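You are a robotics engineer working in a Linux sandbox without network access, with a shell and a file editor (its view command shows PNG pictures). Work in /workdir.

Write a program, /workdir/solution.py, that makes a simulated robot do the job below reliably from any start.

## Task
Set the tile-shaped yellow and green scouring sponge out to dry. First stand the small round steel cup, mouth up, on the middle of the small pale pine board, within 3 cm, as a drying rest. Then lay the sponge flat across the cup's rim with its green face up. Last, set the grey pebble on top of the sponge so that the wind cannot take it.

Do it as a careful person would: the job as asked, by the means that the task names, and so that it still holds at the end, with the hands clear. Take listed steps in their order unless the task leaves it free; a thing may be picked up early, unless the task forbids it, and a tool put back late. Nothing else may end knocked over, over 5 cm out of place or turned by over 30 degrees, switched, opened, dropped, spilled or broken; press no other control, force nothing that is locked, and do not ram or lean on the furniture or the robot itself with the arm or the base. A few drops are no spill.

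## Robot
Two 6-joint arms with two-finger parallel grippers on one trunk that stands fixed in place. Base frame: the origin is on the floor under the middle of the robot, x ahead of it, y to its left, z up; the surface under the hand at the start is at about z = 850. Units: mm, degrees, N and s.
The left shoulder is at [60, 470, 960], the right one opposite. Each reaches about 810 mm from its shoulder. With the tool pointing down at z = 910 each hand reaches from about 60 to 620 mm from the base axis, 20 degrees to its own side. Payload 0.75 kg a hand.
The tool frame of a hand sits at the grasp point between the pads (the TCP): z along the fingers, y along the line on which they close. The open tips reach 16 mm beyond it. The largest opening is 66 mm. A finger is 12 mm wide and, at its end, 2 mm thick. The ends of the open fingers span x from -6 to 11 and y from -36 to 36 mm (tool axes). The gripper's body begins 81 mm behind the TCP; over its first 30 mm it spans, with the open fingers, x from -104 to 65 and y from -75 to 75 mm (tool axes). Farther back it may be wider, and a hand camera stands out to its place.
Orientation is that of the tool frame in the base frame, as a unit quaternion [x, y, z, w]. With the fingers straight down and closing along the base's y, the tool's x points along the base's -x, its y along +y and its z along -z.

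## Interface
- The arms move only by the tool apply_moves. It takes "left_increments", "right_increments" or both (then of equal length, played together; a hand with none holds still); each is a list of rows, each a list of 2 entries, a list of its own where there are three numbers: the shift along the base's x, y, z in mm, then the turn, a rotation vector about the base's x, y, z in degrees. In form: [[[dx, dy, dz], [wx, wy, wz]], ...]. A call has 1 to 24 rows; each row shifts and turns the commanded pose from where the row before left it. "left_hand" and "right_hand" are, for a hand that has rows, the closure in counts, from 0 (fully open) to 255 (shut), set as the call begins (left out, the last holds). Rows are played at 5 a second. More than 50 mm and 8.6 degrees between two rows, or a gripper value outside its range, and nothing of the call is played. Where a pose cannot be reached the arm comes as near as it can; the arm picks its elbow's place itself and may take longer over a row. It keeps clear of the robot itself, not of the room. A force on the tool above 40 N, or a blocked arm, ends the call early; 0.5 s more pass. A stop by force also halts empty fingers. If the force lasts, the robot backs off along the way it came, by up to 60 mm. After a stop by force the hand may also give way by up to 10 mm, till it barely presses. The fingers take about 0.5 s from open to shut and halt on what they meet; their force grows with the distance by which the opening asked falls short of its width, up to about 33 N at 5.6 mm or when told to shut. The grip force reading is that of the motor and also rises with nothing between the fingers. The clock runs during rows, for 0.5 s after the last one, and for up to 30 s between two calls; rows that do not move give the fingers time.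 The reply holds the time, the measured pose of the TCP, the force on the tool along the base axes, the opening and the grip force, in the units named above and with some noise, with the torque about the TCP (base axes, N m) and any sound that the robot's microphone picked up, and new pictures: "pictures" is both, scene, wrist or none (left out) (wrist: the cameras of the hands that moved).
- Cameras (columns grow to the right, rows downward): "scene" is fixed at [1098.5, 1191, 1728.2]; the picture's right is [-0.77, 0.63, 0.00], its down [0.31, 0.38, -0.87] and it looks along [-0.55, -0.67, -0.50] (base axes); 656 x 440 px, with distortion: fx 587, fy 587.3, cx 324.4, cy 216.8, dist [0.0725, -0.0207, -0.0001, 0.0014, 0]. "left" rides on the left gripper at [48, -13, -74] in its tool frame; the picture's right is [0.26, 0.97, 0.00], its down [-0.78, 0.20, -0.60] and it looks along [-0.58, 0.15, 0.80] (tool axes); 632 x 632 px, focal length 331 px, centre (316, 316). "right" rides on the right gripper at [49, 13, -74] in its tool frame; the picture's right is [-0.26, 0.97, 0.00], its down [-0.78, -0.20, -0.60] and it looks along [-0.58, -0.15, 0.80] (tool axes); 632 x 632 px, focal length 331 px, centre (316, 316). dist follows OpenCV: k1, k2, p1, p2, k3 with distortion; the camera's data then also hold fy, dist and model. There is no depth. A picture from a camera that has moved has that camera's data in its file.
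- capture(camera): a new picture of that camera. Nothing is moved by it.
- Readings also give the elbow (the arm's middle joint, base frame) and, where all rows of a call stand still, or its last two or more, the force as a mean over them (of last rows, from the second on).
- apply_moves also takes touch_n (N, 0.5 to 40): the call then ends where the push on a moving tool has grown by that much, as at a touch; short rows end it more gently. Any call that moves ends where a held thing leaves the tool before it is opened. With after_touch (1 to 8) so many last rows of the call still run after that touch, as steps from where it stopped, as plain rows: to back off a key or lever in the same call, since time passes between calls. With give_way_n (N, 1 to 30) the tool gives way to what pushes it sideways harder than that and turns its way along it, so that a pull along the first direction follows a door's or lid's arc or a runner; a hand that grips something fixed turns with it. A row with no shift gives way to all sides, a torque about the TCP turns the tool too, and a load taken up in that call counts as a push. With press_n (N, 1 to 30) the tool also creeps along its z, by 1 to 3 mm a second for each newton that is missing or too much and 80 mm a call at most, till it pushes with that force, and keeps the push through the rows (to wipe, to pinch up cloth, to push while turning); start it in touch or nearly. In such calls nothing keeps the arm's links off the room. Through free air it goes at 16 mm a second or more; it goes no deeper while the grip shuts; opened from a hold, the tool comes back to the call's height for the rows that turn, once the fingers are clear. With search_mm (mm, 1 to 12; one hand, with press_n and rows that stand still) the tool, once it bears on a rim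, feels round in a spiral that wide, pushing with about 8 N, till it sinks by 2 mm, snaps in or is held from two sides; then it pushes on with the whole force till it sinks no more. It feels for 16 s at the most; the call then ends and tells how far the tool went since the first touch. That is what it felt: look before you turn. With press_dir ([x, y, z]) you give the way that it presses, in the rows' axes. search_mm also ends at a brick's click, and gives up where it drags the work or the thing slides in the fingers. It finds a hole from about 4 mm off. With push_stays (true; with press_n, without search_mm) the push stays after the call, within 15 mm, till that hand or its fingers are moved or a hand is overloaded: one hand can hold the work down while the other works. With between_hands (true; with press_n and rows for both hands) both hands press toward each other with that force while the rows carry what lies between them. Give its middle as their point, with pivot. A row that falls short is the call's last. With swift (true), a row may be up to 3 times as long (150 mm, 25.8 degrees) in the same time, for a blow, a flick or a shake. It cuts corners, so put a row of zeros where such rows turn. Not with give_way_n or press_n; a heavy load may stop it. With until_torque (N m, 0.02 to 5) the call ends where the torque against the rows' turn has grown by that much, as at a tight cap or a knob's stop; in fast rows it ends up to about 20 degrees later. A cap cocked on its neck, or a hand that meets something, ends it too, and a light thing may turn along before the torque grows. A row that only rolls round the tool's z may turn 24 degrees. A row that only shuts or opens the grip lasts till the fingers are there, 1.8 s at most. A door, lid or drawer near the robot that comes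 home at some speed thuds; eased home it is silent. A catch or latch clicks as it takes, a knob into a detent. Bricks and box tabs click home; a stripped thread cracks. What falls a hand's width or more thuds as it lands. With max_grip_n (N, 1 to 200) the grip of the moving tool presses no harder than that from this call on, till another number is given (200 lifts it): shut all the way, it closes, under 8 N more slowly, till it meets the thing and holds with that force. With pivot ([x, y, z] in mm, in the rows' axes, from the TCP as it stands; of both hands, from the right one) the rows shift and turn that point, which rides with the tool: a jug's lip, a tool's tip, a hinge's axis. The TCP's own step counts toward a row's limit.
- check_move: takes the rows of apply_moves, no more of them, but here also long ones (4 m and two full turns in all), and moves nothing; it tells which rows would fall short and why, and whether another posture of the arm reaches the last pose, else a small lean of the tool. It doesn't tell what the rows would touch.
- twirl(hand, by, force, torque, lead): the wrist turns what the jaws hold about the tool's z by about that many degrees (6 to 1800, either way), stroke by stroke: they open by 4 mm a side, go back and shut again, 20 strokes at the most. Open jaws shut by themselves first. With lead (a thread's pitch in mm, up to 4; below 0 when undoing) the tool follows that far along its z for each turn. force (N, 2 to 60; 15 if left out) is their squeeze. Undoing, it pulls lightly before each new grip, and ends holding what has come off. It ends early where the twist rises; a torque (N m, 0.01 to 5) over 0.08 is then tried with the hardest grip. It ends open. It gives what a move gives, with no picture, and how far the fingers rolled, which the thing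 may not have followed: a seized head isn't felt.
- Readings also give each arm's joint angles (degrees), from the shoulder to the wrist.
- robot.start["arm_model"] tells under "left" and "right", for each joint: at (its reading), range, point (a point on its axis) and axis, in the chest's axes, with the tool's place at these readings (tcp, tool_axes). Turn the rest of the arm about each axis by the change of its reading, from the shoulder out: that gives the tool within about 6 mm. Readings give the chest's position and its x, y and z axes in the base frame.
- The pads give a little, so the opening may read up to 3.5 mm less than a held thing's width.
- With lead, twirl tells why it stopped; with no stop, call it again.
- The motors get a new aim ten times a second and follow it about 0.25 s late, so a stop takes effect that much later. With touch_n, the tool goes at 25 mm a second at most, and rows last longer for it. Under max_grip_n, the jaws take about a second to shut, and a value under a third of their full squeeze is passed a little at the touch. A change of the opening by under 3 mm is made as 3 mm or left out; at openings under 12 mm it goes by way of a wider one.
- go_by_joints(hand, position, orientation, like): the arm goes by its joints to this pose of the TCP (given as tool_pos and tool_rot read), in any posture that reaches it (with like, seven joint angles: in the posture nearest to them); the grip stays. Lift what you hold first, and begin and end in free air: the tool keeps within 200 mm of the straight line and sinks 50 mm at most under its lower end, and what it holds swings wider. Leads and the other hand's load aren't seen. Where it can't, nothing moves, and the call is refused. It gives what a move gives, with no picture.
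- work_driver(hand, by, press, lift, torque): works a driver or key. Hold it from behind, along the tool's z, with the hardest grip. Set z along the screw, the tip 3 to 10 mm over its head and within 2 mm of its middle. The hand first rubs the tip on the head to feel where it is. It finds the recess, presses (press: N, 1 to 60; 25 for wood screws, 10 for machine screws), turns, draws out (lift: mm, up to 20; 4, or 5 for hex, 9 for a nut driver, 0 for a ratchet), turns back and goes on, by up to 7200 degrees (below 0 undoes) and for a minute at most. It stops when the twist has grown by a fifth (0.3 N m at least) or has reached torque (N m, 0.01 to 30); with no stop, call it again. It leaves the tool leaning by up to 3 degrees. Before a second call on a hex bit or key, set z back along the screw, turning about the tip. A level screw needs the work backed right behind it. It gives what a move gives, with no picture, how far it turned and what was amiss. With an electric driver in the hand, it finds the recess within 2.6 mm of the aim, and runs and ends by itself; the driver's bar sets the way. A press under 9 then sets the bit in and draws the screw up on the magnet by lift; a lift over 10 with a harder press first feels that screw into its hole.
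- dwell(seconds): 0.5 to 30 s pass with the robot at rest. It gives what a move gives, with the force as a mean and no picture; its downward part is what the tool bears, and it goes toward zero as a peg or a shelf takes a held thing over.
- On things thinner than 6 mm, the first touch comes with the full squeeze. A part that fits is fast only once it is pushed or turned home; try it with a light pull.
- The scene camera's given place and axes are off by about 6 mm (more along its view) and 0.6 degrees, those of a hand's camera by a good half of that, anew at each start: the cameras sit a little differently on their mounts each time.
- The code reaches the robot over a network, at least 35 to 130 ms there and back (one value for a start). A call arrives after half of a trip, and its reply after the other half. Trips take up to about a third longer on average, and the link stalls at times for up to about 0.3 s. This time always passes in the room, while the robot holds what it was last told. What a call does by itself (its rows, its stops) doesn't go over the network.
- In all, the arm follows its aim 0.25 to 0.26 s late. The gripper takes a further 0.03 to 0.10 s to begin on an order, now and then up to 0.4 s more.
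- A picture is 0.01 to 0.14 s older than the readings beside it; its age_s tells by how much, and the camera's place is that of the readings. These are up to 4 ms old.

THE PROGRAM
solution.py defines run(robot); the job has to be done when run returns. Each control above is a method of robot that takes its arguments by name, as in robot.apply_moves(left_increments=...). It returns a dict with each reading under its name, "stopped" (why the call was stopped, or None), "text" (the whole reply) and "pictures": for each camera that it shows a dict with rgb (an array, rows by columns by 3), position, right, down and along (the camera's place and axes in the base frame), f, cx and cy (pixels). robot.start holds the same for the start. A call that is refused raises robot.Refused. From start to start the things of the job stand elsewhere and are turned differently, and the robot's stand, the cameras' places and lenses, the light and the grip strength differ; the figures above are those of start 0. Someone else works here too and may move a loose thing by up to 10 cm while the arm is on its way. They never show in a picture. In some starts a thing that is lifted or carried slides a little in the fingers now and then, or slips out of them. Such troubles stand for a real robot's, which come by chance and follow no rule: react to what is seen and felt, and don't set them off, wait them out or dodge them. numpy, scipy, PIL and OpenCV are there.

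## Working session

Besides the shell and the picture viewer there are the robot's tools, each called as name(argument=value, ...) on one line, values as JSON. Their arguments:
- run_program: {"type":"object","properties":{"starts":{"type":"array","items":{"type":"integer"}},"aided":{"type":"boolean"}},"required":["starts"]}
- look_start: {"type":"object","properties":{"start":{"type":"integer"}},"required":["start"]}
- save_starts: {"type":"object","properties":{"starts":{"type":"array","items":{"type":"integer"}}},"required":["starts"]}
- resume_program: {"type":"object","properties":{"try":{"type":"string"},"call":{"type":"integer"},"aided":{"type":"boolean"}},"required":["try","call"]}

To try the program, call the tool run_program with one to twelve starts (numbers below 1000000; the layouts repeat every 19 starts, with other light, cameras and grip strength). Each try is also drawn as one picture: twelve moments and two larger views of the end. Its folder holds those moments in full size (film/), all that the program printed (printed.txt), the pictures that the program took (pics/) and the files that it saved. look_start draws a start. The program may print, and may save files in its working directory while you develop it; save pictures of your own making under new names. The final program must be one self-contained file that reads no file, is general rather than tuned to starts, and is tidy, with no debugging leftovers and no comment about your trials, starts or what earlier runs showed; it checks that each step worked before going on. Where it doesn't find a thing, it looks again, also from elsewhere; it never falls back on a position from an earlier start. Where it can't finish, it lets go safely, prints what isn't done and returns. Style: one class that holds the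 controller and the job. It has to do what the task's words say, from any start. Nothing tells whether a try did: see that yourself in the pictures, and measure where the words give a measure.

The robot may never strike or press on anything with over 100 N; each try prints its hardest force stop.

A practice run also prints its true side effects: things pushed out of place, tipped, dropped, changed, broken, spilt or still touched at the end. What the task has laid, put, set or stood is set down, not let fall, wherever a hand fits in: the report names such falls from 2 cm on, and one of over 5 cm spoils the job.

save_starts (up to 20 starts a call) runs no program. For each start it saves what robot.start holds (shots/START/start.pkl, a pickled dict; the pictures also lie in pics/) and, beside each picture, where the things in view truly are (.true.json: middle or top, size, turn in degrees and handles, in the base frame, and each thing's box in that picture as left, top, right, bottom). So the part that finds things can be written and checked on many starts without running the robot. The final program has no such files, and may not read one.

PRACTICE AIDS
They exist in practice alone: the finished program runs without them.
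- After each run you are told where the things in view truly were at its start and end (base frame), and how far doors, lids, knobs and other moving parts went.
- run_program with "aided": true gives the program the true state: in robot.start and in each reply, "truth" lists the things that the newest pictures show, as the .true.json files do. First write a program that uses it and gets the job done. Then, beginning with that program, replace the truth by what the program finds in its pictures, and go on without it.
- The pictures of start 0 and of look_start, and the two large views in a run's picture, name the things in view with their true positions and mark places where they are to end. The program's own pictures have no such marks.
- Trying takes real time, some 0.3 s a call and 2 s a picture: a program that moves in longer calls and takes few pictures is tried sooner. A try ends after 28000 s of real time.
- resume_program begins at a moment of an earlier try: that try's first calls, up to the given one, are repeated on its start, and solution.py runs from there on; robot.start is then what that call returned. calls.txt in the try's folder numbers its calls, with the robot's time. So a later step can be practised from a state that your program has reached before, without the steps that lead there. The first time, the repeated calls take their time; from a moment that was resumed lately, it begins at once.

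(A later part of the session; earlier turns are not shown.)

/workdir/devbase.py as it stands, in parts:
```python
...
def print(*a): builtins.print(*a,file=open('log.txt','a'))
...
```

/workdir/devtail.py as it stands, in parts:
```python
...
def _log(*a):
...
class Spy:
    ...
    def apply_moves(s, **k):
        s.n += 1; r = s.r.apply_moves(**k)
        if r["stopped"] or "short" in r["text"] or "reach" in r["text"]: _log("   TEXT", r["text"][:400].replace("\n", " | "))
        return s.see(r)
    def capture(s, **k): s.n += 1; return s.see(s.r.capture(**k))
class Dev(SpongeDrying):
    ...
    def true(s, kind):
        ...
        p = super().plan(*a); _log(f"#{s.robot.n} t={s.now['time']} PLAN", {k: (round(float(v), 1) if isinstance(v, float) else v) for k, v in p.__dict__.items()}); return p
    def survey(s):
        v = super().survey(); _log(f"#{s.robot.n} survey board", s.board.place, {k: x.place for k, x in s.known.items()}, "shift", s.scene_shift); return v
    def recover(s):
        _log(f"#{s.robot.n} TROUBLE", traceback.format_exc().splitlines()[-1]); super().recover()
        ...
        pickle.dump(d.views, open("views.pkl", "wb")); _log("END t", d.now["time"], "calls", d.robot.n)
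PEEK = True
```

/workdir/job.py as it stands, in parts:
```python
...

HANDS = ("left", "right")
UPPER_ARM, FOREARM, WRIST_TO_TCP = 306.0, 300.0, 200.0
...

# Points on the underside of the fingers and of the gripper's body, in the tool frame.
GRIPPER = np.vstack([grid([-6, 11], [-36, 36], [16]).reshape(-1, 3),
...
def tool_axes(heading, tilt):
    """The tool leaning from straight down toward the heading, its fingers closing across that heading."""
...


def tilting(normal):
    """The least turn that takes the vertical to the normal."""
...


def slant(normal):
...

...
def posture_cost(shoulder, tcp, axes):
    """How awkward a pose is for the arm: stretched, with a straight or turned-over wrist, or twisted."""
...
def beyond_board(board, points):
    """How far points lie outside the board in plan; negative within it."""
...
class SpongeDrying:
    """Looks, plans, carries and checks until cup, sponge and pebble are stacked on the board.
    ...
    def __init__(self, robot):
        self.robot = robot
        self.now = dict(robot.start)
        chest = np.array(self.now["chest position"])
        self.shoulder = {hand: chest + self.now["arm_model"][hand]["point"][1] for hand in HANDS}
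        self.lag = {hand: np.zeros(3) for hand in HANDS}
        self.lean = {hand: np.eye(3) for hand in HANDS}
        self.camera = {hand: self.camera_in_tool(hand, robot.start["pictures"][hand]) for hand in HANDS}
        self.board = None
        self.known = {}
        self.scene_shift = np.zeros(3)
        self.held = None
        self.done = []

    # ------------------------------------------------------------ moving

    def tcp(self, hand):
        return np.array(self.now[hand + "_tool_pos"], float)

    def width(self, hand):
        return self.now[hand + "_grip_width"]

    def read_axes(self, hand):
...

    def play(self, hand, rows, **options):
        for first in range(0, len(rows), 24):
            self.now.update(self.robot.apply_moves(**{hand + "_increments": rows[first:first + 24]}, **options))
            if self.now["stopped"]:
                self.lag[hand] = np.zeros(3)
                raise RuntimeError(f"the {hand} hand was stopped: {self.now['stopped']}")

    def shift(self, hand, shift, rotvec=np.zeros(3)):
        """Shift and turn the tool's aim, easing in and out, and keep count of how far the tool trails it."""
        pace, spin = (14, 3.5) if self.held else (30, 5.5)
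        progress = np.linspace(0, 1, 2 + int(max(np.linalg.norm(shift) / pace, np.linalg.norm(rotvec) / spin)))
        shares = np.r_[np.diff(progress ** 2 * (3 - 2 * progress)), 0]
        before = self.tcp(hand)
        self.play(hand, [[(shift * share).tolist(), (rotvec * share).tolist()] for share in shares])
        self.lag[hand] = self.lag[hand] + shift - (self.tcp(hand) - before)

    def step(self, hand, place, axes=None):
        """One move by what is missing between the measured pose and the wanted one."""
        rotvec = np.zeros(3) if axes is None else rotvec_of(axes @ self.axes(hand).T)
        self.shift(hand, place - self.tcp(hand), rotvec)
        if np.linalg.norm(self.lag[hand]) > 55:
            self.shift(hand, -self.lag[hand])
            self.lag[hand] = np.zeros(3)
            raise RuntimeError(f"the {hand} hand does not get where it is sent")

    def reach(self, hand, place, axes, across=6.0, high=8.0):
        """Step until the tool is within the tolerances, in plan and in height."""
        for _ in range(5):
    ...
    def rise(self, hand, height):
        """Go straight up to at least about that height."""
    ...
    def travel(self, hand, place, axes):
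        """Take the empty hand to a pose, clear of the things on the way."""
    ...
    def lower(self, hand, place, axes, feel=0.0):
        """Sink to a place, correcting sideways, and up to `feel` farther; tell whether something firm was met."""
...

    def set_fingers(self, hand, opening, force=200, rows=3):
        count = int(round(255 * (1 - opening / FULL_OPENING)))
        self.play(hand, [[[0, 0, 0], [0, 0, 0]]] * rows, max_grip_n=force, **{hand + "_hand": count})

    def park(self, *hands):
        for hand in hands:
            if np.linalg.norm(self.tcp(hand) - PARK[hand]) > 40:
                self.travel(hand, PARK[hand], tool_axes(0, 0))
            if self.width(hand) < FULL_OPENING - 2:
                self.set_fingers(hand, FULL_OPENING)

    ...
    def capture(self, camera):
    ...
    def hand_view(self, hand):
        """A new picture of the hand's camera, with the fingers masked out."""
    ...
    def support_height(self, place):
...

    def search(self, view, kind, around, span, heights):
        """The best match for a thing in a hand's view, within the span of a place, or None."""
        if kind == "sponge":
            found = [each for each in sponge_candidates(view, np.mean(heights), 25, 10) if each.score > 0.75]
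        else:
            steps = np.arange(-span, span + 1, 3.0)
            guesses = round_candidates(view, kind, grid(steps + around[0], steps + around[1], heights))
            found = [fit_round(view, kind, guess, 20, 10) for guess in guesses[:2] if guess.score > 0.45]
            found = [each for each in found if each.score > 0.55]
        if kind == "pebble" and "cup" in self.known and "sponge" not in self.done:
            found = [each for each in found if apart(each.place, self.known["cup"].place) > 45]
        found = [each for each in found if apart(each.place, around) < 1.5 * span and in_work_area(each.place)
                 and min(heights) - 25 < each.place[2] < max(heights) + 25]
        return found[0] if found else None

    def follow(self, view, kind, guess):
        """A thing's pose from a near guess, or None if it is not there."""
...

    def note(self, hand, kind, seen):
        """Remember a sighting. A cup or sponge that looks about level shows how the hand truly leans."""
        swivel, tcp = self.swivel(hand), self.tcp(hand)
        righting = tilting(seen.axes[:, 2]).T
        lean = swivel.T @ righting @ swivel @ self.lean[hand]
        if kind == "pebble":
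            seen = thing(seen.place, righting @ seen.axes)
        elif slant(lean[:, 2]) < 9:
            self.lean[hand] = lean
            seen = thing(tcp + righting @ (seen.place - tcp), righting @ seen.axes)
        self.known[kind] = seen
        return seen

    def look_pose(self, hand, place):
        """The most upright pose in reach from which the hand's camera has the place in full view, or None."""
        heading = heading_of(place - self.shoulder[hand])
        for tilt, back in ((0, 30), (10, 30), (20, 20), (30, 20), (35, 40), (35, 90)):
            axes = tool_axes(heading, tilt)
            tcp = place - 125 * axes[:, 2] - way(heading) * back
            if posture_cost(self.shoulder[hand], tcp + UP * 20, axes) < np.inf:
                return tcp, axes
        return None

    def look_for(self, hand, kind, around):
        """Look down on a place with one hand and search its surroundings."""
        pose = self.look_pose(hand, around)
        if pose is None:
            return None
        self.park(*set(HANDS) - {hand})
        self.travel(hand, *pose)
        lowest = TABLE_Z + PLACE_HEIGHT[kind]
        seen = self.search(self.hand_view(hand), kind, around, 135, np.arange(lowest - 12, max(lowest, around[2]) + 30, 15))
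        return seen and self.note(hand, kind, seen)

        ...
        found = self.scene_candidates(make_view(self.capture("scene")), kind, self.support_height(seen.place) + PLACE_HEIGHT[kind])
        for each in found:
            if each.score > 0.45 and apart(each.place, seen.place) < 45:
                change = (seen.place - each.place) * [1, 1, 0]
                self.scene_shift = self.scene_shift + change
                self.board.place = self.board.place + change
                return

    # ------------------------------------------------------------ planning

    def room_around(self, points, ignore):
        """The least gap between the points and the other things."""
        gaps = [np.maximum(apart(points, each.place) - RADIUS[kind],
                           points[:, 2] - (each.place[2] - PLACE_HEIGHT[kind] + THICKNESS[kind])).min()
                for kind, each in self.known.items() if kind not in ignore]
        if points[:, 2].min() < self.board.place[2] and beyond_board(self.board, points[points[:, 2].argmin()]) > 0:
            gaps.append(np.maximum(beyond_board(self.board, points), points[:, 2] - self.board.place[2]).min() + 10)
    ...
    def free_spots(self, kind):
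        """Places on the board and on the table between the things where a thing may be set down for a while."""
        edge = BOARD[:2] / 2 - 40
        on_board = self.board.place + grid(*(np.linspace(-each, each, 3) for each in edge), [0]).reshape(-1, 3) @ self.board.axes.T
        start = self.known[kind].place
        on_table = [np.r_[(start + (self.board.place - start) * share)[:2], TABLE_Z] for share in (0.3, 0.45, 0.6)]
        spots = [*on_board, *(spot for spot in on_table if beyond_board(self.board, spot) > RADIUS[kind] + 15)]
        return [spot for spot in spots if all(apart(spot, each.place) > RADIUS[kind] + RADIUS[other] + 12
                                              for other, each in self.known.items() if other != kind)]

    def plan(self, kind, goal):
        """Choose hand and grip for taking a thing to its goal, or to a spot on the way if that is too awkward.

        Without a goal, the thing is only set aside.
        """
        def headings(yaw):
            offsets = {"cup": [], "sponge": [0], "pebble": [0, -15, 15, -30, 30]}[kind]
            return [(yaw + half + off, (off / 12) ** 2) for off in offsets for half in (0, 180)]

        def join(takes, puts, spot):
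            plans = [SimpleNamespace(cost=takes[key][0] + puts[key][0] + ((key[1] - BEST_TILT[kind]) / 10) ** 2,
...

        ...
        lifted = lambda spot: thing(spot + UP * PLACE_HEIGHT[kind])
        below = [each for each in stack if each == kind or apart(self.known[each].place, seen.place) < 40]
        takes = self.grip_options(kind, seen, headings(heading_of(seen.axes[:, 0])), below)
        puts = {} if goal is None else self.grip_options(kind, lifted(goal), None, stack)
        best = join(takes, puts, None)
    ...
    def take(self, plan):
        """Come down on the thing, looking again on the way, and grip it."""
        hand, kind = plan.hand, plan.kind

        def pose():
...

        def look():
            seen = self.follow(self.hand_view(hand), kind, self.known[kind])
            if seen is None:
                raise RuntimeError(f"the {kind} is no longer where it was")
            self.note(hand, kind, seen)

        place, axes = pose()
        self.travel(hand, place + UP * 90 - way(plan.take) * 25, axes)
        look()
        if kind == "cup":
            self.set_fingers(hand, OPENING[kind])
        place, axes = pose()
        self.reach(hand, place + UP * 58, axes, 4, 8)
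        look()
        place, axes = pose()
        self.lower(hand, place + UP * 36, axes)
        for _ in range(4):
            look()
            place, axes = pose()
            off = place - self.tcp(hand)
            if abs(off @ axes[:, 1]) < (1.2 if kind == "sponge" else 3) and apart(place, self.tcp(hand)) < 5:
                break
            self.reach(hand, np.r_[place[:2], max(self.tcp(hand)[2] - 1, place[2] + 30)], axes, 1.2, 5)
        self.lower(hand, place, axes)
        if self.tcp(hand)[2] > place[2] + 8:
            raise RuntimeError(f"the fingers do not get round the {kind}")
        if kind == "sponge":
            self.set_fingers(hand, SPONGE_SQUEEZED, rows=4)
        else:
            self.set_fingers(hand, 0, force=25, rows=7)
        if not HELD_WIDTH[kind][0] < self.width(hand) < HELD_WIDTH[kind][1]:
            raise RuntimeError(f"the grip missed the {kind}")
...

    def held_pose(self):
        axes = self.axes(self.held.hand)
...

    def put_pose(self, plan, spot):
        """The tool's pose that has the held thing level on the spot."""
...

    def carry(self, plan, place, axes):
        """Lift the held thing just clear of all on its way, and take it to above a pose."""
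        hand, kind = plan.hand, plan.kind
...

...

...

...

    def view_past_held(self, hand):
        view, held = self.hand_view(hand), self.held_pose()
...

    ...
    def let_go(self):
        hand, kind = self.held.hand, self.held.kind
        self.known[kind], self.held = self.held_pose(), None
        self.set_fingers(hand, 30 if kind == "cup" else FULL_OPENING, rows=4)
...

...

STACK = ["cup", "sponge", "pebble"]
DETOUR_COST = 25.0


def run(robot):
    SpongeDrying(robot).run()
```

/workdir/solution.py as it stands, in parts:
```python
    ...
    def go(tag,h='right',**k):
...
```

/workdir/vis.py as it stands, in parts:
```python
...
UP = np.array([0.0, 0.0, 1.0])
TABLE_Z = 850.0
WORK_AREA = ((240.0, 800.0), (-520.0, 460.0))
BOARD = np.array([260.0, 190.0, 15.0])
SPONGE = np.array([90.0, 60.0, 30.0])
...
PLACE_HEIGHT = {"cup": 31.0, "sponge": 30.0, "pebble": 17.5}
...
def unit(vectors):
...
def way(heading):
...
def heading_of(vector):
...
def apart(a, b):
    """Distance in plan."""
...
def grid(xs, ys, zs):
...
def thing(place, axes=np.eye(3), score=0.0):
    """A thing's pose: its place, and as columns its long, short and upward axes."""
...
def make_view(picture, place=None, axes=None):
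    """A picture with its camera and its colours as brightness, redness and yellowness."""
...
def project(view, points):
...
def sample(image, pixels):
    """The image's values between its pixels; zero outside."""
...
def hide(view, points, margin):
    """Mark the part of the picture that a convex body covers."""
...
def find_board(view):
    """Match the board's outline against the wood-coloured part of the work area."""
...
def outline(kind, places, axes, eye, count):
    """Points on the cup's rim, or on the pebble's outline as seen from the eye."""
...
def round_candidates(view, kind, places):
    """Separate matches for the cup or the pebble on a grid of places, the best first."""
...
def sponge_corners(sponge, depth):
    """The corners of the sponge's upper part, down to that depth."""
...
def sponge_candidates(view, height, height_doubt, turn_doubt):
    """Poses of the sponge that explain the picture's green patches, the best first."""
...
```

```bash
cd /workdir && cp job.py job_v1.py && python - <<'E'
import re
s=open('job.py').read()

def swap(start, end, new):
    global s
    i=s.index(start); j=s.index(end,i) if end else len(s)
    s=s[:i]+new+s[j:]

swap('HANDS = (','# Points on the underside','''STACK = ["cup", "sponge", "pebble"]
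STEPS = ["the cup does not stand on the board's middle", "the sponge does not lie across the cup",
         "the pebble does not lie on the sponge"]
OFF_CENTRE = {"cup": 18.0, "sponge": 15.0, "pebble": 20.0}
LEVEL = 14.0
ROUNDS = 18

HANDS = ("left", "right")
UPPER_ARM, FOREARM, WRIST_TO_TCP = 306.0, 300.0, 200.0
WRIST_REACH = 590.0
PARK = {"left": np.array([300.0, 520.0, 1070.0]), "right": np.array([300.0, -520.0, 1070.0])}
DETOUR_COST = 25.0

FULL_OPENING = 66.0
CUP_OPENING = 46.0
GRIP_FORCE = {"cup": 25.0, "sponge": 7.0, "pebble": 25.0}
HELD_WIDTH = {"cup": (0.4, 16.0), "sponge": (25.0, 58.0), "pebble": (30.0, 62.0)}
TIP_HEIGHT = {"cup": 7.0, "sponge": 6.0, "pebble": 4.0}
RADIUS = {"cup": 37.0, "sponge": 52.0, "pebble": 30.0}
THICKNESS = {"cup": 31.0, "sponge": 30.0, "pebble": 35.0}
BEST_TILT = {"cup": 20.0, "sponge": 32.0, "pebble": 15.0}

''')

swap('        self.board = None\n','    # ------------------------------------------------------------ moving','''        self.scene = None
        self.scene_shift = np.zeros(3)
        self.board = None
        self.known = {}
        self.held = None
        self.rest = None

''')

swap('    def play(self','    def step(self','''    def play(self, hand, rows, **options):
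        """Play rows, watching for stops and for the loss of the load; tell whether all were played."""
        for first in range(0, len(rows), 24):
            self.now.update(self.robot.apply_moves(**{hand + "_increments": rows[first:first + 24]}, **options))
            stop = self.now["stopped"]
            if stop:
                self.lag[hand] = np.zeros(3)
            if self.held and not self.grips(self.held.hand, self.held.kind):
                kind, place = self.held.kind, self.held_pose().place
                self.known[kind], self.held = thing(np.r_[place[:2], self.support_height(place) + PLACE_HEIGHT[kind]]), None
                raise RuntimeError(f"the {kind} slipped out of the fingers")
            if stop and "left the tool" not in stop:
                raise RuntimeError(f"the {hand} hand was {stop}")
            if stop:
                return False
        return True

    def shift(self, hand, shift, rotvec=np.zeros(3)):
        """Shift and turn the tool's aim, easing in and out, and keep count of how far the tool trails it."""
        pace, spin = (14, 3.5) if self.held else (30, 5.5)
        progress = np.linspace(0, 1, 2 + int(max(np.linalg.norm(shift) / pace, np.linalg.norm(rotvec) / spin)))
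        shares = np.r_[np.diff(progress ** 2 * (3 - 2 * progress)), 0]
        before = self.tcp(hand)
        if self.play(hand, [[(shift * share).tolist(), (rotvec * share).tolist()] for share in shares]):
            self.lag[hand] = self.lag[hand] + shift - (self.tcp(hand) - before)

''')

swap('    def set_fingers(self','    def park(self','''    def set_fingers(self, hand, opening, force=200):
        """Send the fingers to an opening and wait until they have come to rest."""
        count = int(round(255 * (1 - opening / FULL_OPENING)))
        for _ in range(5):
            before = self.width(hand)
            self.play(hand, [[[0, 0, 0], [0, 0, 0]]] * 4, max_grip_n=force, **{hand + "_hand": count})
            if min(abs(self.width(hand) - before), abs(self.width(hand) - opening)) < 1.5:
                return

    def grips(self, hand, kind):
        return HELD_WIDTH[kind][0] < self.width(hand) < HELD_WIDTH[kind][1]

    def open_and_rise(self, hand):
        """Open the fingers, only partly if one may be in the cup, and draw them out upward."""
        self.set_fingers(hand, FULL_OPENING if self.width(hand) > 20 else 30)
        self.rise(hand, self.tcp(hand)[2] + 45)

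''')

swap('        if kind == "pebble" and "cup" in self.known and "sponge" not in self.done:','        found = [each for each in found if apart(each.place, around) < 1.5','''        if kind == "pebble" and "cup" in self.known and not self.cup_is_covered():
            found = [each for each in found if apart(each.place, self.known["cup"].place) > 45]
''')
swap('    def search(self, view','        """The best match for a thing in a hand','''    def cup_is_covered(self):
        return {"cup", "sponge"} <= self.known.keys() and apart(self.known["cup"].place, self.known["sponge"].place) < 55

    def search(self, view, kind, around, span, heights):
''')

swap('    def note(self','    def look_pose(self','''    def sight(self, view, hand, kind):
        """Find a known thing again in a hand's view, near where it was."""
        guess = self.known[kind]
        seen = self.follow(view, kind, guess) or self.search(view, kind, guess.place, 24, guess.place[2] + np.array([-12, 0, 12]))
        if seen is None:
            raise RuntimeError(f"the {kind} is no longer where it was")
        return self.note(view, hand, kind, seen)

    def note(self, view, hand, kind, seen):
        """Remember a sighting. A sponge, or a cup seen from aside, that looks about level shows how the hand leans."""
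        swivel, tcp = self.swivel(hand), self.tcp(hand)
        righting = tilting(seen.axes[:, 2]).T
        lean = swivel.T @ righting @ swivel @ self.lean[hand]
        from_above = slant(unit(view.place - seen.place)) < 25
        if kind == "pebble" or (kind == "cup" and from_above):
            seen = thing(seen.place, righting @ seen.axes)
        elif slant(lean[:, 2]) < 9:
            self.lean[hand] = lean
            seen = thing(tcp + righting @ (seen.place - tcp), righting @ seen.axes)
        self.known[kind] = seen
        return seen

''')

swap('    def look_for(self','    # ------------------------------------------------------------ planning','''    def look_down(self, hand, place):
        pose = self.look_pose(hand, place)
        if pose is None:
            raise RuntimeError(f"the {hand} hand cannot look that far")
        self.park(*set(HANDS) - {hand})
        self.travel(hand, *pose)
        return self.hand_view(hand)

    def look_for(self, hand, kind, around):
        """Look down on a place with one hand and search its surroundings."""
        view, lowest = self.look_down(hand, around), TABLE_Z + PLACE_HEIGHT[kind]
        seen = self.search(view, kind, around, 135, np.arange(lowest - 12, max(lowest, around[2]) + 30, 15))
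        return seen and self.note(view, hand, kind, seen)

    def survey(self):
        """With the hands out of the way, take a scene picture and find the board in it."""
        self.park(*HANDS)
        for _ in range(3):
            self.scene = make_view(self.capture("scene"))
            board = find_board(self.scene)
            if board:
                self.board = thing(board.place + self.scene_shift, board.axes)
                return
        raise RuntimeError("the board is not in sight")

    def scene_candidates(self, kind):
        """Matches in the scene picture for a thing on the table or the board, as the hands would place them."""
        height, eye = TABLE_Z + PLACE_HEIGHT[kind], self.scene.place
        if kind == "sponge":
            found = sponge_candidates(self.scene, height, 0.5, 0.3)
        else:
            found = round_candidates(self.scene, kind, grid(np.arange(*WORK_AREA[0], 3), np.arange(*WORK_AREA[1], 3), [height]))
        for each in found:
            on_board = each.place + (eye - each.place) * BOARD[2] / (eye[2] - height) + self.scene_shift
            each.place = on_board if beyond_board(self.board, on_board) < 0 else each.place + self.scene_shift
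        if kind == "pebble" and "cup" in self.known:
            found = [each for each in found if apart(each.place, self.known["cup"].place) > 45]
        return [each for each in found if each.score > 0.33]

    def tie_scene(self, cup, within):
        """Learn how the scene camera's places differ from a hand's, from the cup as both see it."""
        for each in self.scene_candidates("cup"):
            if apart(each.place, cup.place) < within:
                change = (cup.place - each.place) * [1, 1, 0]
                self.scene_shift = self.scene_shift + change
                self.board.place = self.board.place + change
                return True
        return False

    def nearer_hand(self, place):
        return min(HANDS, key=lambda hand: apart(place, self.shoulder[hand]))

    def locate(self, kind, hand):
        """Find a thing with a hand's camera: where it was last seen, by the scene picture, or all over the table."""
        def leads():
            if kind in self.known:
                yield self.known[kind].place
            self.survey()
            yield from (each.place for each in self.scene_candidates(kind)[:3])
            yield from grid([400, 590], [270, 90, -90, -290], [TABLE_Z + PLACE_HEIGHT[kind]]).reshape(-1, 3)

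        for place in leads():
            looker = hand if hand and self.look_pose(hand, place) else self.nearer_hand(place)
            if self.look_pose(looker, place) and self.look_for(looker, kind, place):
                return looker
        self.known.pop(kind, None)
        raise RuntimeError(f"the {kind} is not to be found")

''')

swap('        return [spot for spot in spots if all(','    def plan(self','''        taken = [(each.place, RADIUS[other]) for other, each in self.known.items() if other != kind]
        taken += [(self.board.place, RADIUS["cup"])] * (kind != "cup")
        return [spot for spot in spots if all(apart(spot, place) > RADIUS[kind] + radius + 12 for place, radius in taken)]

''')
s=s.replace('''        below = [each for each in stack if each == kind or apart(self.known[each].place, seen.place) < 40]
''','''        below = [each for each in stack if each in self.known and apart(self.known[each].place, seen.place) < 40]
''')

swap('        def look():\n','    def held_pose(self','''        def look():
            self.sight(self.hand_view(hand), hand, kind)
            return pose()

        place, axes = pose()
        self.travel(hand, place + UP * 90 - way(plan.take) * 25, axes)
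        place, axes = look()
        if kind == "cup":
            self.set_fingers(hand, CUP_OPENING)
        self.reach(hand, place + UP * 58, axes, 4, 8)
        place, axes = look()
        self.lower(hand, place + UP * 36, axes)
        for _ in range(4):
            place, axes = look()
            off = place - self.tcp(hand)
            if abs(off @ axes[:, 1]) < (1.2 if kind == "sponge" else 3) and apart(place, self.tcp(hand)) < 5:
                break
            self.reach(hand, np.r_[place[:2], max(self.tcp(hand)[2] - 1, place[2] + 30)], axes, 1.2, 5)
        self.lower(hand, place, axes)
        if self.tcp(hand)[2] > place[2] + 8:
            raise RuntimeError(f"the fingers do not get round the {kind}")
        self.set_fingers(hand, 0, GRIP_FORCE[kind])
        if not self.grips(hand, kind):
            raise RuntimeError(f"the grip missed the {kind}")
        seen, axes = self.known.pop(kind), self.axes(hand)
        in_tool = (seen.place - self.tcp(hand)) @ axes
        in_tool[1] = (seen.place - place) @ axes[:, 1]
        self.held = SimpleNamespace(hand=hand, kind=kind, tilt=plan.tilt, place=in_tool, axes=axes.T @ seen.axes,
                                    origin=seen, origin_heading=heading_of(axes[:, 1]) - 90)

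''')

swap('    def put_pose(self','        """Lift the held thing just clear','''    def put_pose(self, spot, heading):
        """The tool's pose that has the held thing level on the spot."""
        axes = tool_axes(heading, self.held.tilt)
        axes = tilting(axes @ self.held.axes[:, 2]).T @ axes
        return spot + UP * PLACE_HEIGHT[self.held.kind] - axes @ self.held.place, axes

    def carry(self, place, axes):
''')
s=s.replace('''        hand, kind = plan.hand, plan.kind
        start, first''','''        hand, kind = self.held.hand, self.held.kind
        start, first''')

swap('    def view_past_held(self',None,'''    def view_past_held(self):
        view, held = self.hand_view(self.held.hand), self.held_pose()
        if self.held.kind == "sponge":
            hide(view, sponge_corners(held, SPONGE[2]), 12)
        else:
            hide(view, outline("pebble", held.place, held.axes, view.place, 24), 14)
        return view

    def sight_below(self, kind, heading):
        """Take the load to where it hides little of the thing that it is to lie on, and find that thing."""
        hand, view = self.held.hand, self.view_past_held()
        ring = np.array([way(angle) for angle in range(0, 360, 10)]) * RADIUS[kind]
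        offsets = [way(heading) * ahead + UP * up for ahead in range(-30, 41, 10) for up in range(30, 91, 10)]
        for _ in range(3):
            believed = self.known[kind].place
            place, axes = self.put_pose(believed, heading)

            def cost(offset):
                in_view = sample(view.free, project(view, believed + ring + self.tcp(hand) - place - offset)).mean()
                return np.linalg.norm(offset) - 250 * in_view + 3 * posture_cost(self.shoulder[hand], place + offset, axes)

            self.reach(hand, place + min(offsets, key=cost), axes, 5, 6)
            view = self.view_past_held()
            if apart(self.sight(view, hand, kind).place, believed) < 10:
                break
        return self.known[kind].place

    def put(self, spot, heading, onto=None):
        """Set the held thing down on a spot, or on another thing as the hand sees it, and let go."""
        hand = self.held.hand
        self.carry(*self.put_pose(spot + UP * 10 * bool(onto), heading))
        place, axes = self.put_pose(self.sight_below(onto, heading) if onto else spot, heading)
        self.reach(hand, place + UP * 22, axes, 3, 12)
        self.lower(hand, place, axes, feel=3 if onto else 16)
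        self.let_go()

    def let_go(self):
        hand, kind = self.held.hand, self.held.kind
        self.known[kind], self.held = self.held_pose(), None
        self.open_and_rise(hand)

    def bring(self, kind, aside=False):
        """Find a thing and carry it to its place in the stack, to a spot on the way there, or aside."""
        onto = None if kind == "cup" else STACK[STACK.index(kind) - 1]

        def goal():
            return None if aside else self.known[onto].place if onto else self.board.place

        looker = self.locate(kind, kind in self.known and self.plan(kind, goal()).hand)
        if kind == "cup" and not self.tie_scene(self.known[kind], 35):
            self.survey()
            self.tie_scene(self.known[kind], 60)
        plan = self.plan(kind, goal())
        if plan.hand != looker and not self.look_for(plan.hand, kind, self.known[kind].place):
            raise RuntimeError(f"the {plan.hand} hand does not see the {kind}")
        self.take(plan)
        if kind == "cup":
            self.tie_scene(self.held.origin, 25)
        if plan.spot is None:
            self.put(goal(), plan.put, onto)
        else:
            self.put(plan.spot, plan.put)

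    def recover(self):
        """After a mishap: put a load back, or failing that down where it is, and free the fingers."""
        def put_back():
            if self.held:
                self.put(self.held.origin.place - UP * PLACE_HEIGHT[self.held.kind], self.held.origin_heading)

        def put_down():
            if self.held:
                hand, place = self.held.hand, self.held_pose().place
                gap = place[2] - PLACE_HEIGHT[self.held.kind] - self.support_height(place)
                self.lower(hand, self.tcp(hand) - UP * gap, self.axes(hand), feel=10)

        def free_fingers():
            if self.held:
                self.let_go()
            for hand in HANDS:
                if self.tcp(hand)[2] < TABLE_Z + 120:
                    self.open_and_rise(hand)

        for remedy in (put_back, put_down, free_fingers):
            try:
                remedy()
            except (RuntimeError, self.robot.Refused) as trouble:
                print("While clearing up:", trouble)

    # ------------------------------------------------------------ the job

    def look_at_stack(self):
        """Sightings of the things at the board's middle, always from the same pose so that they compare."""
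        near = [kind for kind in STACK if kind in self.known and apart(self.known[kind].place, self.board.place) < 80]
        if not near:
            return {}
        hand = self.nearer_hand(self.board.place)
        self.lean[hand] = np.eye(3)
        view, seen = self.look_down(hand, self.board.place + UP * 45), {}
        for kind in reversed(near):
            if kind == "cup" and "sponge" in seen and self.cup_is_covered():
                continue
            guess = self.known[kind].place
            found = self.search(view, kind, guess, 45, guess[2] + np.array([-24, -12, 0, 12]))
            if found:
                seen[kind] = self.known[kind] = found
            if found and kind == "pebble":
                hide(view, outline(kind, found.place, found.axes, view.place, 24), 8)
        return seen

    def count_steps(self):
        """Look at everything anew, and tell how many of the three steps hold."""
        def lies_on(kind, upper, lower):
            offset = upper.place - lower.place
            return (np.linalg.norm(offset[:2]) < OFF_CENTRE[kind] and abs(offset[2] - PLACE_HEIGHT[kind]) < 15
                    and slant(upper.axes[:, 2]) < LEVEL)

        seen = self.look_at_stack()
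        self.survey()
        cup, sponge, pebble = (seen.get(kind) for kind in STACK)
        if cup:
            self.rest = cup if self.tie_scene(cup, 60) else None
        elif not (sponge and self.cup_is_covered()):
            self.rest = None
        for kind in STACK:
            if kind not in seen and not (kind == "cup" and self.rest):
                for best in self.scene_candidates(kind)[:1]:
                    self.known[kind] = best
        if not (self.rest and lies_on("cup", self.rest, self.board)):
            return 0
        if cup:
            return 1
        if not lies_on("sponge", sponge, self.rest):
            return 0
        return 3 if pebble and lies_on("pebble", pebble, sponge) else 2

    def do_step(self, step):
        """Bring the step's thing, unless a later one has to be cleared out of its way first."""
        kind = STACK[step]
        for other in reversed(STACK[step + 1:]):
            if other not in self.known:
                continue
            place = self.known[other].place
            on_it = kind in self.known and apart(place, self.known[kind].place) < 55
            if on_it or apart(place, self.board.place) < RADIUS[kind] + RADIUS[other]:
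                return self.bring(other, aside=True)
        return self.bring(kind)

    def run(self):
        done = 0
        for rounds_left in range(ROUNDS, -1, -1):
            try:
                done = self.count_steps()
                if done == len(STACK):
                    print("Done: the cup stands on the board, the sponge lies across it and the pebble on top.")
                    return
                if rounds_left:
                    self.do_step(done)
            except (RuntimeError, self.robot.Refused) as trouble:
                print("Mishap:", trouble)
                self.recover()
        print("Not done:", "; ".join(STEPS[done:]))


def run(robot):
    SpongeDrying(robot).run()
''')
open('job.py','w').write(s)

d=open('devtail.py').read()
d=d.replace('''_log("   TEXT", r["text"][:400].replace("\\n", " | "))''','''_log("   TEXT", r["text"].split("chest axes")[-1][50:400].replace("\\n", " | "))''')
d=d.replace('''    def survey(s):
        v = super().survey(); _log(f"#{s.robot.n} survey board", s.board.place, {k: x.place for k, x in s.known.items()}, "shift", s.scene_shift); return v
''','''    def count_steps(s):
        n = super().count_steps()
        _log(f"#{s.robot.n} STEPS {n} board", s.board.place, {k: x.place.round() for k, x in s.known.items()}, "shift", s.scene_shift, "cup-board", s.rest and (s.rest.place - s.board.place))
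        T = {k: s.true(k) for k in ["board"] + STACK}
        if all(v is not None for v in T.values()): _log("   TRUE cup-board", T["cup"] - T["board"], "sponge-cup", T["sponge"] - T["cup"], "pebble-sponge", T["pebble"] - T["sponge"])
        return n
    def tie_scene(s, *a):
        r = super().tie_scene(*a); _log(f"#{s.robot.n} tie", r, s.scene_shift); return r
''')
d=d.replace('PEEK = True','PEEK = False')
open('devtail.py','w').write(d)
E
cat vis.py job.py devtail.py > solution.py && python -c "import solution" && python t7.py | cut -c1-200
```

```text
0 | c l t30 -21>-64 c2 | s r t35 90>45 c3 | p l t35 -99>-44 c9 0.1
1 | c l t40 -22>-66 c6 | s r t30 -54>41 c4 | p l t45 -108>-46 c16 0.1
2 | c l t40 -34>-37 c6 | s r t30 83>42 c3 | p l t45 23>-57 c14 0.1
3 | c l t40 -54>-53 c5 | s r t25 12>43 c1 | p r t45 46>23 c13 0.1
4 | c l t25 -28>-50 c0 | s r t30 -62>48 c4 | p l t30 22>-50 c5 0.1
5 | c l t25 -32>-78 c0 | s r t30 -10>49 c2 | p l t30 -37>-58 c3 0.1
6 | c l t35 -17>-60 c2 | s l t35 -78>-40 c0 | p l t40 27>-40 c10 0.1
7 | c l t40 -11>-76 c5 | s r t30 -10>43 c2 | p r t30 75>43 c4 0.1
8 | c l t35 -53>-36 c3 | s r t30 -36>45 c4 | p r t40 69>25 c9 0.1
9 | c l t25 -25>-53 c0 | s r t30 24>55 c0 | p l t15 -72>-53 c1 0.1
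10 | c l t40 -5>-48 c4 | s r t25 6>43 c1 | p l t40 -15>-48 c10 0.1
11 | c l t25 -25>-35 c1 | s r t30 5>48 c0 | p l t30 -89>-55 c6 0.1
12 | c l t35 10>-68 c31 via [517. -40.] | c r t25 43>14 c1 | s r t30 -23>34 c1 | p l t20 24>240 c39 via [484.  89.] | p r t40 60>34 c7 0.6
13 | c l t35 -9>-48 c2 | s r t30 25>44 c0 | p l t40 -24>-48 c11 0.1
14 | c l t20 -38>-48 c25 via [474.   7.] | c r t20 69>38 c0 | s r t30 63>38 c2 | p r t35 15>38 c9 0.5
15 | c l t30 -34>-75 c3 | s r t30 13>45 c0 | p l t40 -84>-55 c8 0.1
16 | c l t35 -24>-67 c3 | s r t30 99>43 c4 | p r t45 53>43 c11 0.1
17 | c l t45 -47>-25 c9 | s r t30 23>40 c2 | p l t15 -24>240 c37 via [475. 105.] | p r t40 60>40 c9 0.3
18 | c l t40 -31>-73 c4 | s r t30 -29>43 c3 | p l t45 16>-53 c13 0.1
```

run_program(starts=[0,4,9,1,12,2], aided=true)

```text
start 0: the program ran to its end; ended at 904 s after 643 calls; force stops 0; side effects: table sponge tipped; picture: runs/008_start0/film.png
truly, at the start (base frame, mm): pastry ring middle [557.0, 279.0, 865.0], turned -51.0 degrees; pine board middle [541.0, 7.0, 857.0], turned -96.0 degrees; scouring sponge middle [528.0, -211.0, 865.0]; cloth weight middle [379.0, 233.0, 867.0], turned 81.0 degrees
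truly, at the end (base frame, mm): pastry ring middle [539.0, -2.0, 880.0], turned -103.0 degrees; pine board middle [544.0, 7.0, 857.0], turned -96.0 degrees; scouring sponge middle [592.0, -44.0, 880.0]; cloth weight middle [675.0, -174.0, 867.0], turned 75.0 degrees
Mishap: the pebble is no longer where it was
Mishap: the pebble slipped out of the fingers
Mishap: the sponge is not to be found
Mishap: the sponge is not to be found
Mishap: the sponge is not to be found
Mishap: the sponge is not to be found
Mishap: the sponge is not to be found
Mishap: the sponge is not to be found
Mishap: the sponge is not to be found
Mishap: the sponge is not to be found
Not done: the sponge does not lie across the cup; the pebble does not lie on the sponge

start 4: the program ran to its end; ended at 1161 s after 832 calls; force stops 0; side effects: none; picture: runs/008_start4/film.png
truly, at the start (base frame, mm): pastry ring middle [554.0, 212.0, 865.0], turned 36.0 degrees; pine board middle [465.0, -19.0, 857.0], turned -122.0 degrees; scouring sponge middle [549.0, -333.0, 865.0]; cloth weight middle [439.0, 213.0, 867.0], turned -158.0 degrees
truly, at the end (base frame, mm): pastry ring middle [463.0, -6.0, 880.0], turned 14.0 degrees; pine board middle [464.0, -19.0, 857.0], turned -122.0 degrees; scouring sponge middle [470.0, -4.0, 911.0]; cloth weight middle [360.0, -20.0, 882.0], turned 149.0 degrees
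Mishap: the cup is no longer where it was
Mishap: the cup is no longer where it was
Mishap: the cup is no longer where it was
Mishap: the cup is no longer where it was
Mishap: the cup is no longer where it was
Mishap: the cup is no longer where it was
Mishap: the fingers do not get round the sponge
Not done: the cup does not stand on the board's middle; the sponge does not lie across the cup; the pebble does not lie on the sponge

start 9: the program ran to its end; ended at 211 s after 166 calls; force stops 0; side effects: none; picture: runs/008_start9/film.png
truly, at the start (base frame, mm): pastry ring middle [644.0, 195.0, 865.0], turned -111.0 degrees; pine board middle [406.0, 18.0, 857.0], turned 101.0 degrees; scouring sponge middle [580.0, -268.0, 865.0]; cloth weight middle [384.0, 239.0, 867.0], turned -72.0 degrees
truly, at the end (base frame, mm): pastry ring middle [406.0, 16.0, 880.0], turned -111.0 degrees; pine board middle [406.0, 18.0, 857.0], turned 101.0 degrees; scouring sponge middle [396.0, 16.0, 911.0]; cloth weight middle [398.0, 10.0, 942.0], turned -64.0 degrees
Mishap: the pebble is no longer where it was
Done: the cup stands on the board, the sponge lies across it and the pebble on top.

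start 1: the program ran to its end; ended at 794 s after 444 calls; force stops 0; side effects: table sponge doesn't lie flat; picture: runs/008_start1/film.png
truly, at the start (base frame, mm): pastry ring middle [677.0, 215.0, 865.0], turned -144.0 degrees; pine board middle [553.0, -38.0, 857.0], turned 96.0 degrees; scouring sponge middle [408.0, -333.0, 865.0]; cloth weight middle [490.0, 232.0, 867.0], turned -108.0 degrees
truly, at the end (base frame, mm): pastry ring middle [523.0, -65.0, 880.0], turned -157.0 degrees; pine board middle [553.0, -38.0, 857.0], turned 96.0 degrees; scouring sponge middle [541.0, -20.0, 902.0]; cloth weight middle [636.0, 21.0, 882.0], turned -30.0 degrees
Mishap: the left hand does not get where it is sent
Mishap: the left hand does not get where it is sent
Mishap: the left hand does not get where it is sent
Mishap: the left hand does not get where it is sent
Mishap: the left hand does not get where it is sent
Mishap: the left hand does not get where it is sent
Mishap: the left hand does not get where it is sent
Mishap: the left hand does not get where it is sent
Mishap: the left hand does not get where it is sent
Mishap: the left hand does not get where it is sent
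Mishap: the left hand does not get where it is sent
Mishap: the left hand does not get where it is sent
Mishap: the left hand does not get where it is sent
Mishap: the left hand does not get where it is sent
Not done: the cup does not stand on the board's middle; the sponge does not lie across the cup; the pebble does not lie on the sponge

start 12: the program ran to its end; ended at 287 s after 212 calls; force stops 0; side effects: none; picture: runs/008_start12/film.png
truly, at the start (base frame, mm): pastry ring middle [494.0, 161.0, 865.0], turned 138.0 degrees; pine board middle [598.0, -107.0, 857.0], turned -98.0 degrees; scouring sponge middle [595.0, -288.0, 865.0]; cloth weight middle [391.0, 250.0, 867.0], turned -156.0 degrees
truly, at the end (base frame, mm): pastry ring middle [587.0, -110.0, 880.0], turned 93.0 degrees; pine board middle [598.0, -107.0, 857.0], turned -98.0 degrees; scouring sponge middle [583.0, -105.0, 911.0]; cloth weight middle [589.0, -104.0, 942.0], turned 30.0 degrees
Done: the cup stands on the board, the sponge lies across it and the pebble on top.

start 2: the program ran to its end; ended at 195 s after 142 calls; force stops 0; side effects: none; picture: runs/008_start2/film.png
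truly, at the start (base frame, mm): pastry ring middle [597.0, 109.0, 865.0], turned -150.0 degrees; pine board middle [448.0, -117.0, 857.0], turned -81.0 degrees; scouring sponge middle [340.0, -303.0, 865.0]; cloth weight middle [415.0, 239.0, 867.0], turned 23.0 degrees
truly, at the end (base frame, mm): pastry ring middle [441.0, -123.0, 880.0], turned 161.0 degrees; pine board middle [448.0, -117.0, 857.0], turned -81.0 degrees; scouring sponge middle [436.0, -114.0, 911.0]; cloth weight middle [441.0, -123.0, 942.0], turned -67.0 degrees
Done: the cup stands on the board, the sponge lies across it and the pebble on top.
```

```bash
cd /workdir && grep -v "^      #" runs/008_start0/log.txt | grep -v "lowered\|fingers [lr]" | cut -c1-230 | head -64
```

```text
#5 STEPS 0 board [549.  17. 865.] {'cup': array([566., 287., 881.]), 'sponge': array([ 538., -195.,  880.]), 'pebble': array([392., 246., 868.])} shift [0. 0. 0.] cup-board None
   TRUE cup-board [ 16.  272.   15.5] sponge-cup [ -29.  -490.    -0.5] pebble-sponge [-149.   444.   -12.5]
#5 t=8.1 PLAN {'cost': 1.6, 'kind': 'cup', 'hand': 'left', 'tilt': 30, 'side': -1, 'take': -19.9, 'put': -62.8, 'spot': None}
#7 search cup [554.  275.7 879.9] sc 0.90 slant 7.4 yaw 180 -true [-3.  -3.3 -0.6]
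#7 tie True [-11.5 -11.3   0. ]
#7 t=13.2 PLAN {'cost': 1.5, 'kind': 'cup', 'hand': 'left', 'tilt': 30, 'side': -1, 'take': -21.5, 'put': -64.2, 'spot': None}
#9 follow cup [555.8 279.7 877.5] sc 0.94 slant 0.2 yaw 180 -true [-1.2  0.7 -3. ]
#13 follow cup [556.6 280.2 879.5] sc 0.93 slant 0.9 yaw 180 -true [-0.4  1.2 -1. ]
#19 follow cup [557.9 281.1 879.5] sc 0.79 slant 1.0 yaw 180 -true [ 0.9  2.1 -1. ]
#26 tie True [-8.1 -5.9  0. ]
#42 search cup [532.    8.8 895.7] sc 0.97 slant 1.6 yaw 180 -true [-3.  -1.2  0.2]
#46 tie True [-12.  -18.6   0. ]
#46 STEPS 1 board [537.   -1.6 865. ] {'sponge': array([ 526., -214.,  880.]), 'pebble': array([379., 228., 868.]), 'cup': array([532.,   9., 896.])} shift [-12.  -18.6   0. ] cup-board [-5.  10.5 30.7]
   TRUE cup-board [-6.   3.  30.5] sponge-cup [  -7.  -221.   -15.5] pebble-sponge [-149.   444.   -12.5]
#46 t=62.2 PLAN {'cost': 2.5, 'kind': 'sponge', 'hand': 'right', 'tilt': 35, 'side': 0, 'take': 85.4, 'put': 45.4, 'spot': None}
#48 search sponge [ 523.1 -210.2  876.7] sc 1.00 slant 4.9 yaw 87 -true [-4.9  0.8 -3.3]
#48 t=67.4 PLAN {'cost': 2.7, 'kind': 'sponge', 'hand': 'right', 'tilt': 35, 'side': 0, 'take': 87.5, 'put': 45.4, 'spot': None}
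#50 follow sponge [ 534.8 -212.5  883.7] sc 1.00 slant 1.7 yaw 87 -true [ 6.8 -1.5  3.7]
#52 follow sponge [ 532.4 -212.6  886. ] sc 1.00 slant 0.2 yaw 87 -true [ 4.4 -1.6  6. ]
#57 follow sponge [ 533.2 -212.7  886. ] sc 1.00 slant 0.3 yaw 87 -true [ 5.2 -1.7  6. ]
#60 follow sponge [ 533.3 -212.5  886.2] sc 1.00 slant 0.0 yaw 87 -true [ 5.3 -1.5  6.2]
#77 follow cup [537.4   3.  896.2] sc 0.50 slant 0.9 yaw 180 -true [ 2.4 -7.   0.7]
#91 search sponge [535.2   3.5 921.4] sc 1.00 slant 3.9 yaw 44 -true [ 1.2 -4.3 -4.6]
#94 STEPS 2 board [537.   -1.6 865. ] {'pebble': array([381., 229., 868.]), 'cup': array([537.,   4., 896.]), 'sponge': array([535.,   3., 921.])} shift [-12.  -18.6   0. ] cup-board [-5.  10.5 30.7]
   TRUE cup-board [-6.   3.  30.5] sponge-cup [-1.  -2.2 30.5] pebble-sponge [-155.   225.2  -58.5]
#94 t=121.2 PLAN {'cost': 8.2, 'kind': 'pebble', 'hand': 'left', 'tilt': 35, 'side': 0, 'take': 260.0, 'put': -44.5, 'spot': None}
#96 search pebble [371.9 228.4 867.7] sc 1.00 slant 0.0 yaw 87 -true [-7.1 -4.6  0.2]
#96 t=125.4 PLAN {'cost': 7.6, 'kind': 'pebble', 'hand': 'left', 'tilt': 35, 'side': 0, 'take': 267.0, 'put': -44.5, 'spot': None}
#98 follow pebble [382.1 231.5 872.5] sc 0.90 slant 0.5 yaw 87 -true [ 3.1 -1.5  5. ]
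#100 follow pebble NONE
#100 search pebble NONE
#100 TROUBLE RuntimeError: the pebble is no longer where it was
#106 search sponge [534.2   4.2 921.1] sc 1.00 slant 3.8 yaw 44 -true [ 0.2 -3.5 -4.9]
#109 STEPS 2 board [537.   -1.6 865. ] {'pebble': array([340., 144., 868.]), 'cup': array([537.,   4., 896.]), 'sponge': array([534.,   4., 921.])} shift [-12.  -18.6   0. ] cup-board [-5.  10.5 30.7]
   TRUE cup-board [-6.   3.  30.5] sponge-cup [-1.  -2.2 30.5] pebble-sponge [-191.   143.2  -58.5]
#109 t=149.3 PLAN {'cost': 8.3, 'kind': 'pebble', 'hand': 'left', 'tilt': 35, 'side': 0, 'take': 20.0, 'put': -44.5, 'spot': None}
#112 search pebble [334.4 148.6 870.8] sc 0.96 slant 0.1 yaw 88 -true [-8.6 -2.4  3.3]
#112 t=154.8 PLAN {'cost': 6.3, 'kind': 'pebble', 'hand': 'left', 'tilt': 35, 'side': 0, 'take': 267.6, 'put': -44.5, 'spot': None}
#114 follow pebble [344.8 151.1 873.3] sc 0.94 slant 0.1 yaw 85 -true [1.8 0.1 5.8]
#117 follow pebble [344.7 151.8 873.3] sc 0.97 slant 0.0 yaw 83 -true [1.7 0.8 5.8]
#123 follow pebble [345.3 152.1 871.6] sc 0.99 slant 0.2 yaw 78 -true [2.3 1.1 4.1]
   TEXT 0]] | stopped in row 5 (left hand): the held thing left the tool; the commanded pose is now the measured one
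#131 TROUBLE RuntimeError: the pebble slipped out of the fingers
#139 search sponge [533.9   3.9 920.9] sc 1.00 slant 4.1 yaw 44 -true [-0.1 -3.8 -5.1]
#142 STEPS 2 board [537.   -1.6 865. ] {'cup': array([537.,   4., 896.]), 'sponge': array([534.,   4., 921.]), 'pebble': array([333., 124., 868.])} shift [-12.  -18.6   0. ] cup-board [-5.  10.5 30.7]
   TRUE cup-board [-6.   3.  30.5] sponge-cup [-1.  -2.2 30.5] pebble-sponge [-201.   121.2  -58.5]
#142 t=197.7 PLAN {'cost': 5.8, 'kind': 'pebble', 'hand': 'right', 'tilt': 35, 'side': 0, 'take': 60.0, 'put': 45.0, 'spot': None}
#144 search pebble [326.5 117.1 872.7] sc 0.93 slant 0.5 yaw 76 -true [ -6.5 -11.9   5.2]
#144 t=203.9 PLAN {'cost': 5.8, 'kind': 'pebble', 'hand': 'right', 'tilt': 35, 'side': 0, 'take': 75.5, 'put': 45.0, 'spot': None}
#147 follow pebble [330.2 117.6 872.5] sc 0.94 slant 0.3 yaw 75 -true [ -2.8 -11.4   5. ]
#150 follow pebble [332.1 118.4 872.4] sc 0.86 slant 0.4 yaw 74 -true [ -0.9 -10.6   4.9]
#155 follow pebble [334.  118.1 871.9] sc 0.92 slant 0.4 yaw 71 -true [  1.  -10.9   4.4]
#174 follow sponge [535.3   1.8 923.7] sc 1.00 slant 4.2 yaw 44 -true [ 1.5 -5.2 -2.3]
#185 search pebble [533.    2.4 941.7] sc 0.89 slant 0.3 yaw 36 -true [-4.  -9.6 -0.8]
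#185 search sponge NONE
#185 search cup NONE
#188 STEPS 0 board [537.   -1.6 865. ] {'cup': array([ 738., -294.,  881.]), 'sponge': array([539.,   1., 924.]), 'pebble': array([533.,   2., 942.])} shift [-12.  -18.6   0. ] cup-board None
   TRUE cup-board [-6.   3.  30.5] sponge-cup [ 2.5 -3.  30.2] pebble-sponge [-0.5  5.  16.8]
#188 t=254.2 PLAN {'cost': 5.9, 'kind': 'pebble', 'hand': 'right', 'tilt': 35, 'side': 0, 'take': 36.4, 'put': 60, 'spot': array([440.2, -43.6, 865. ])}
#190 search pebble [528.3   3.5 943.3] sc 1.00 slant 0.2 yaw 40 -true [-8.7 -8.5  0.8]
#190 t=259.4 PLAN {'cost': 5.6, 'kind': 'pebble', 'hand': 'right', 'tilt': 35, 'side': 0, 'take': 39.8, 'put': 60, 'spot': array([440.2, -43.6, 865. ])}
#192 follow pebble [530.6   5.1 943.1] sc 1.00 slant 0.3 yaw 41 -true [-6.4 -6.9  0.6]
#194 follow pebble [532.5   5.6 943. ] sc 1.00 slant 0.4 yaw 42 -true [-4.5 -6.4  0.5]
#198 follow pebble [535.3   4.2 941.9] sc 0.99 slant 0.3 yaw 38 -true [-1.7 -7.8 -0.6]
```

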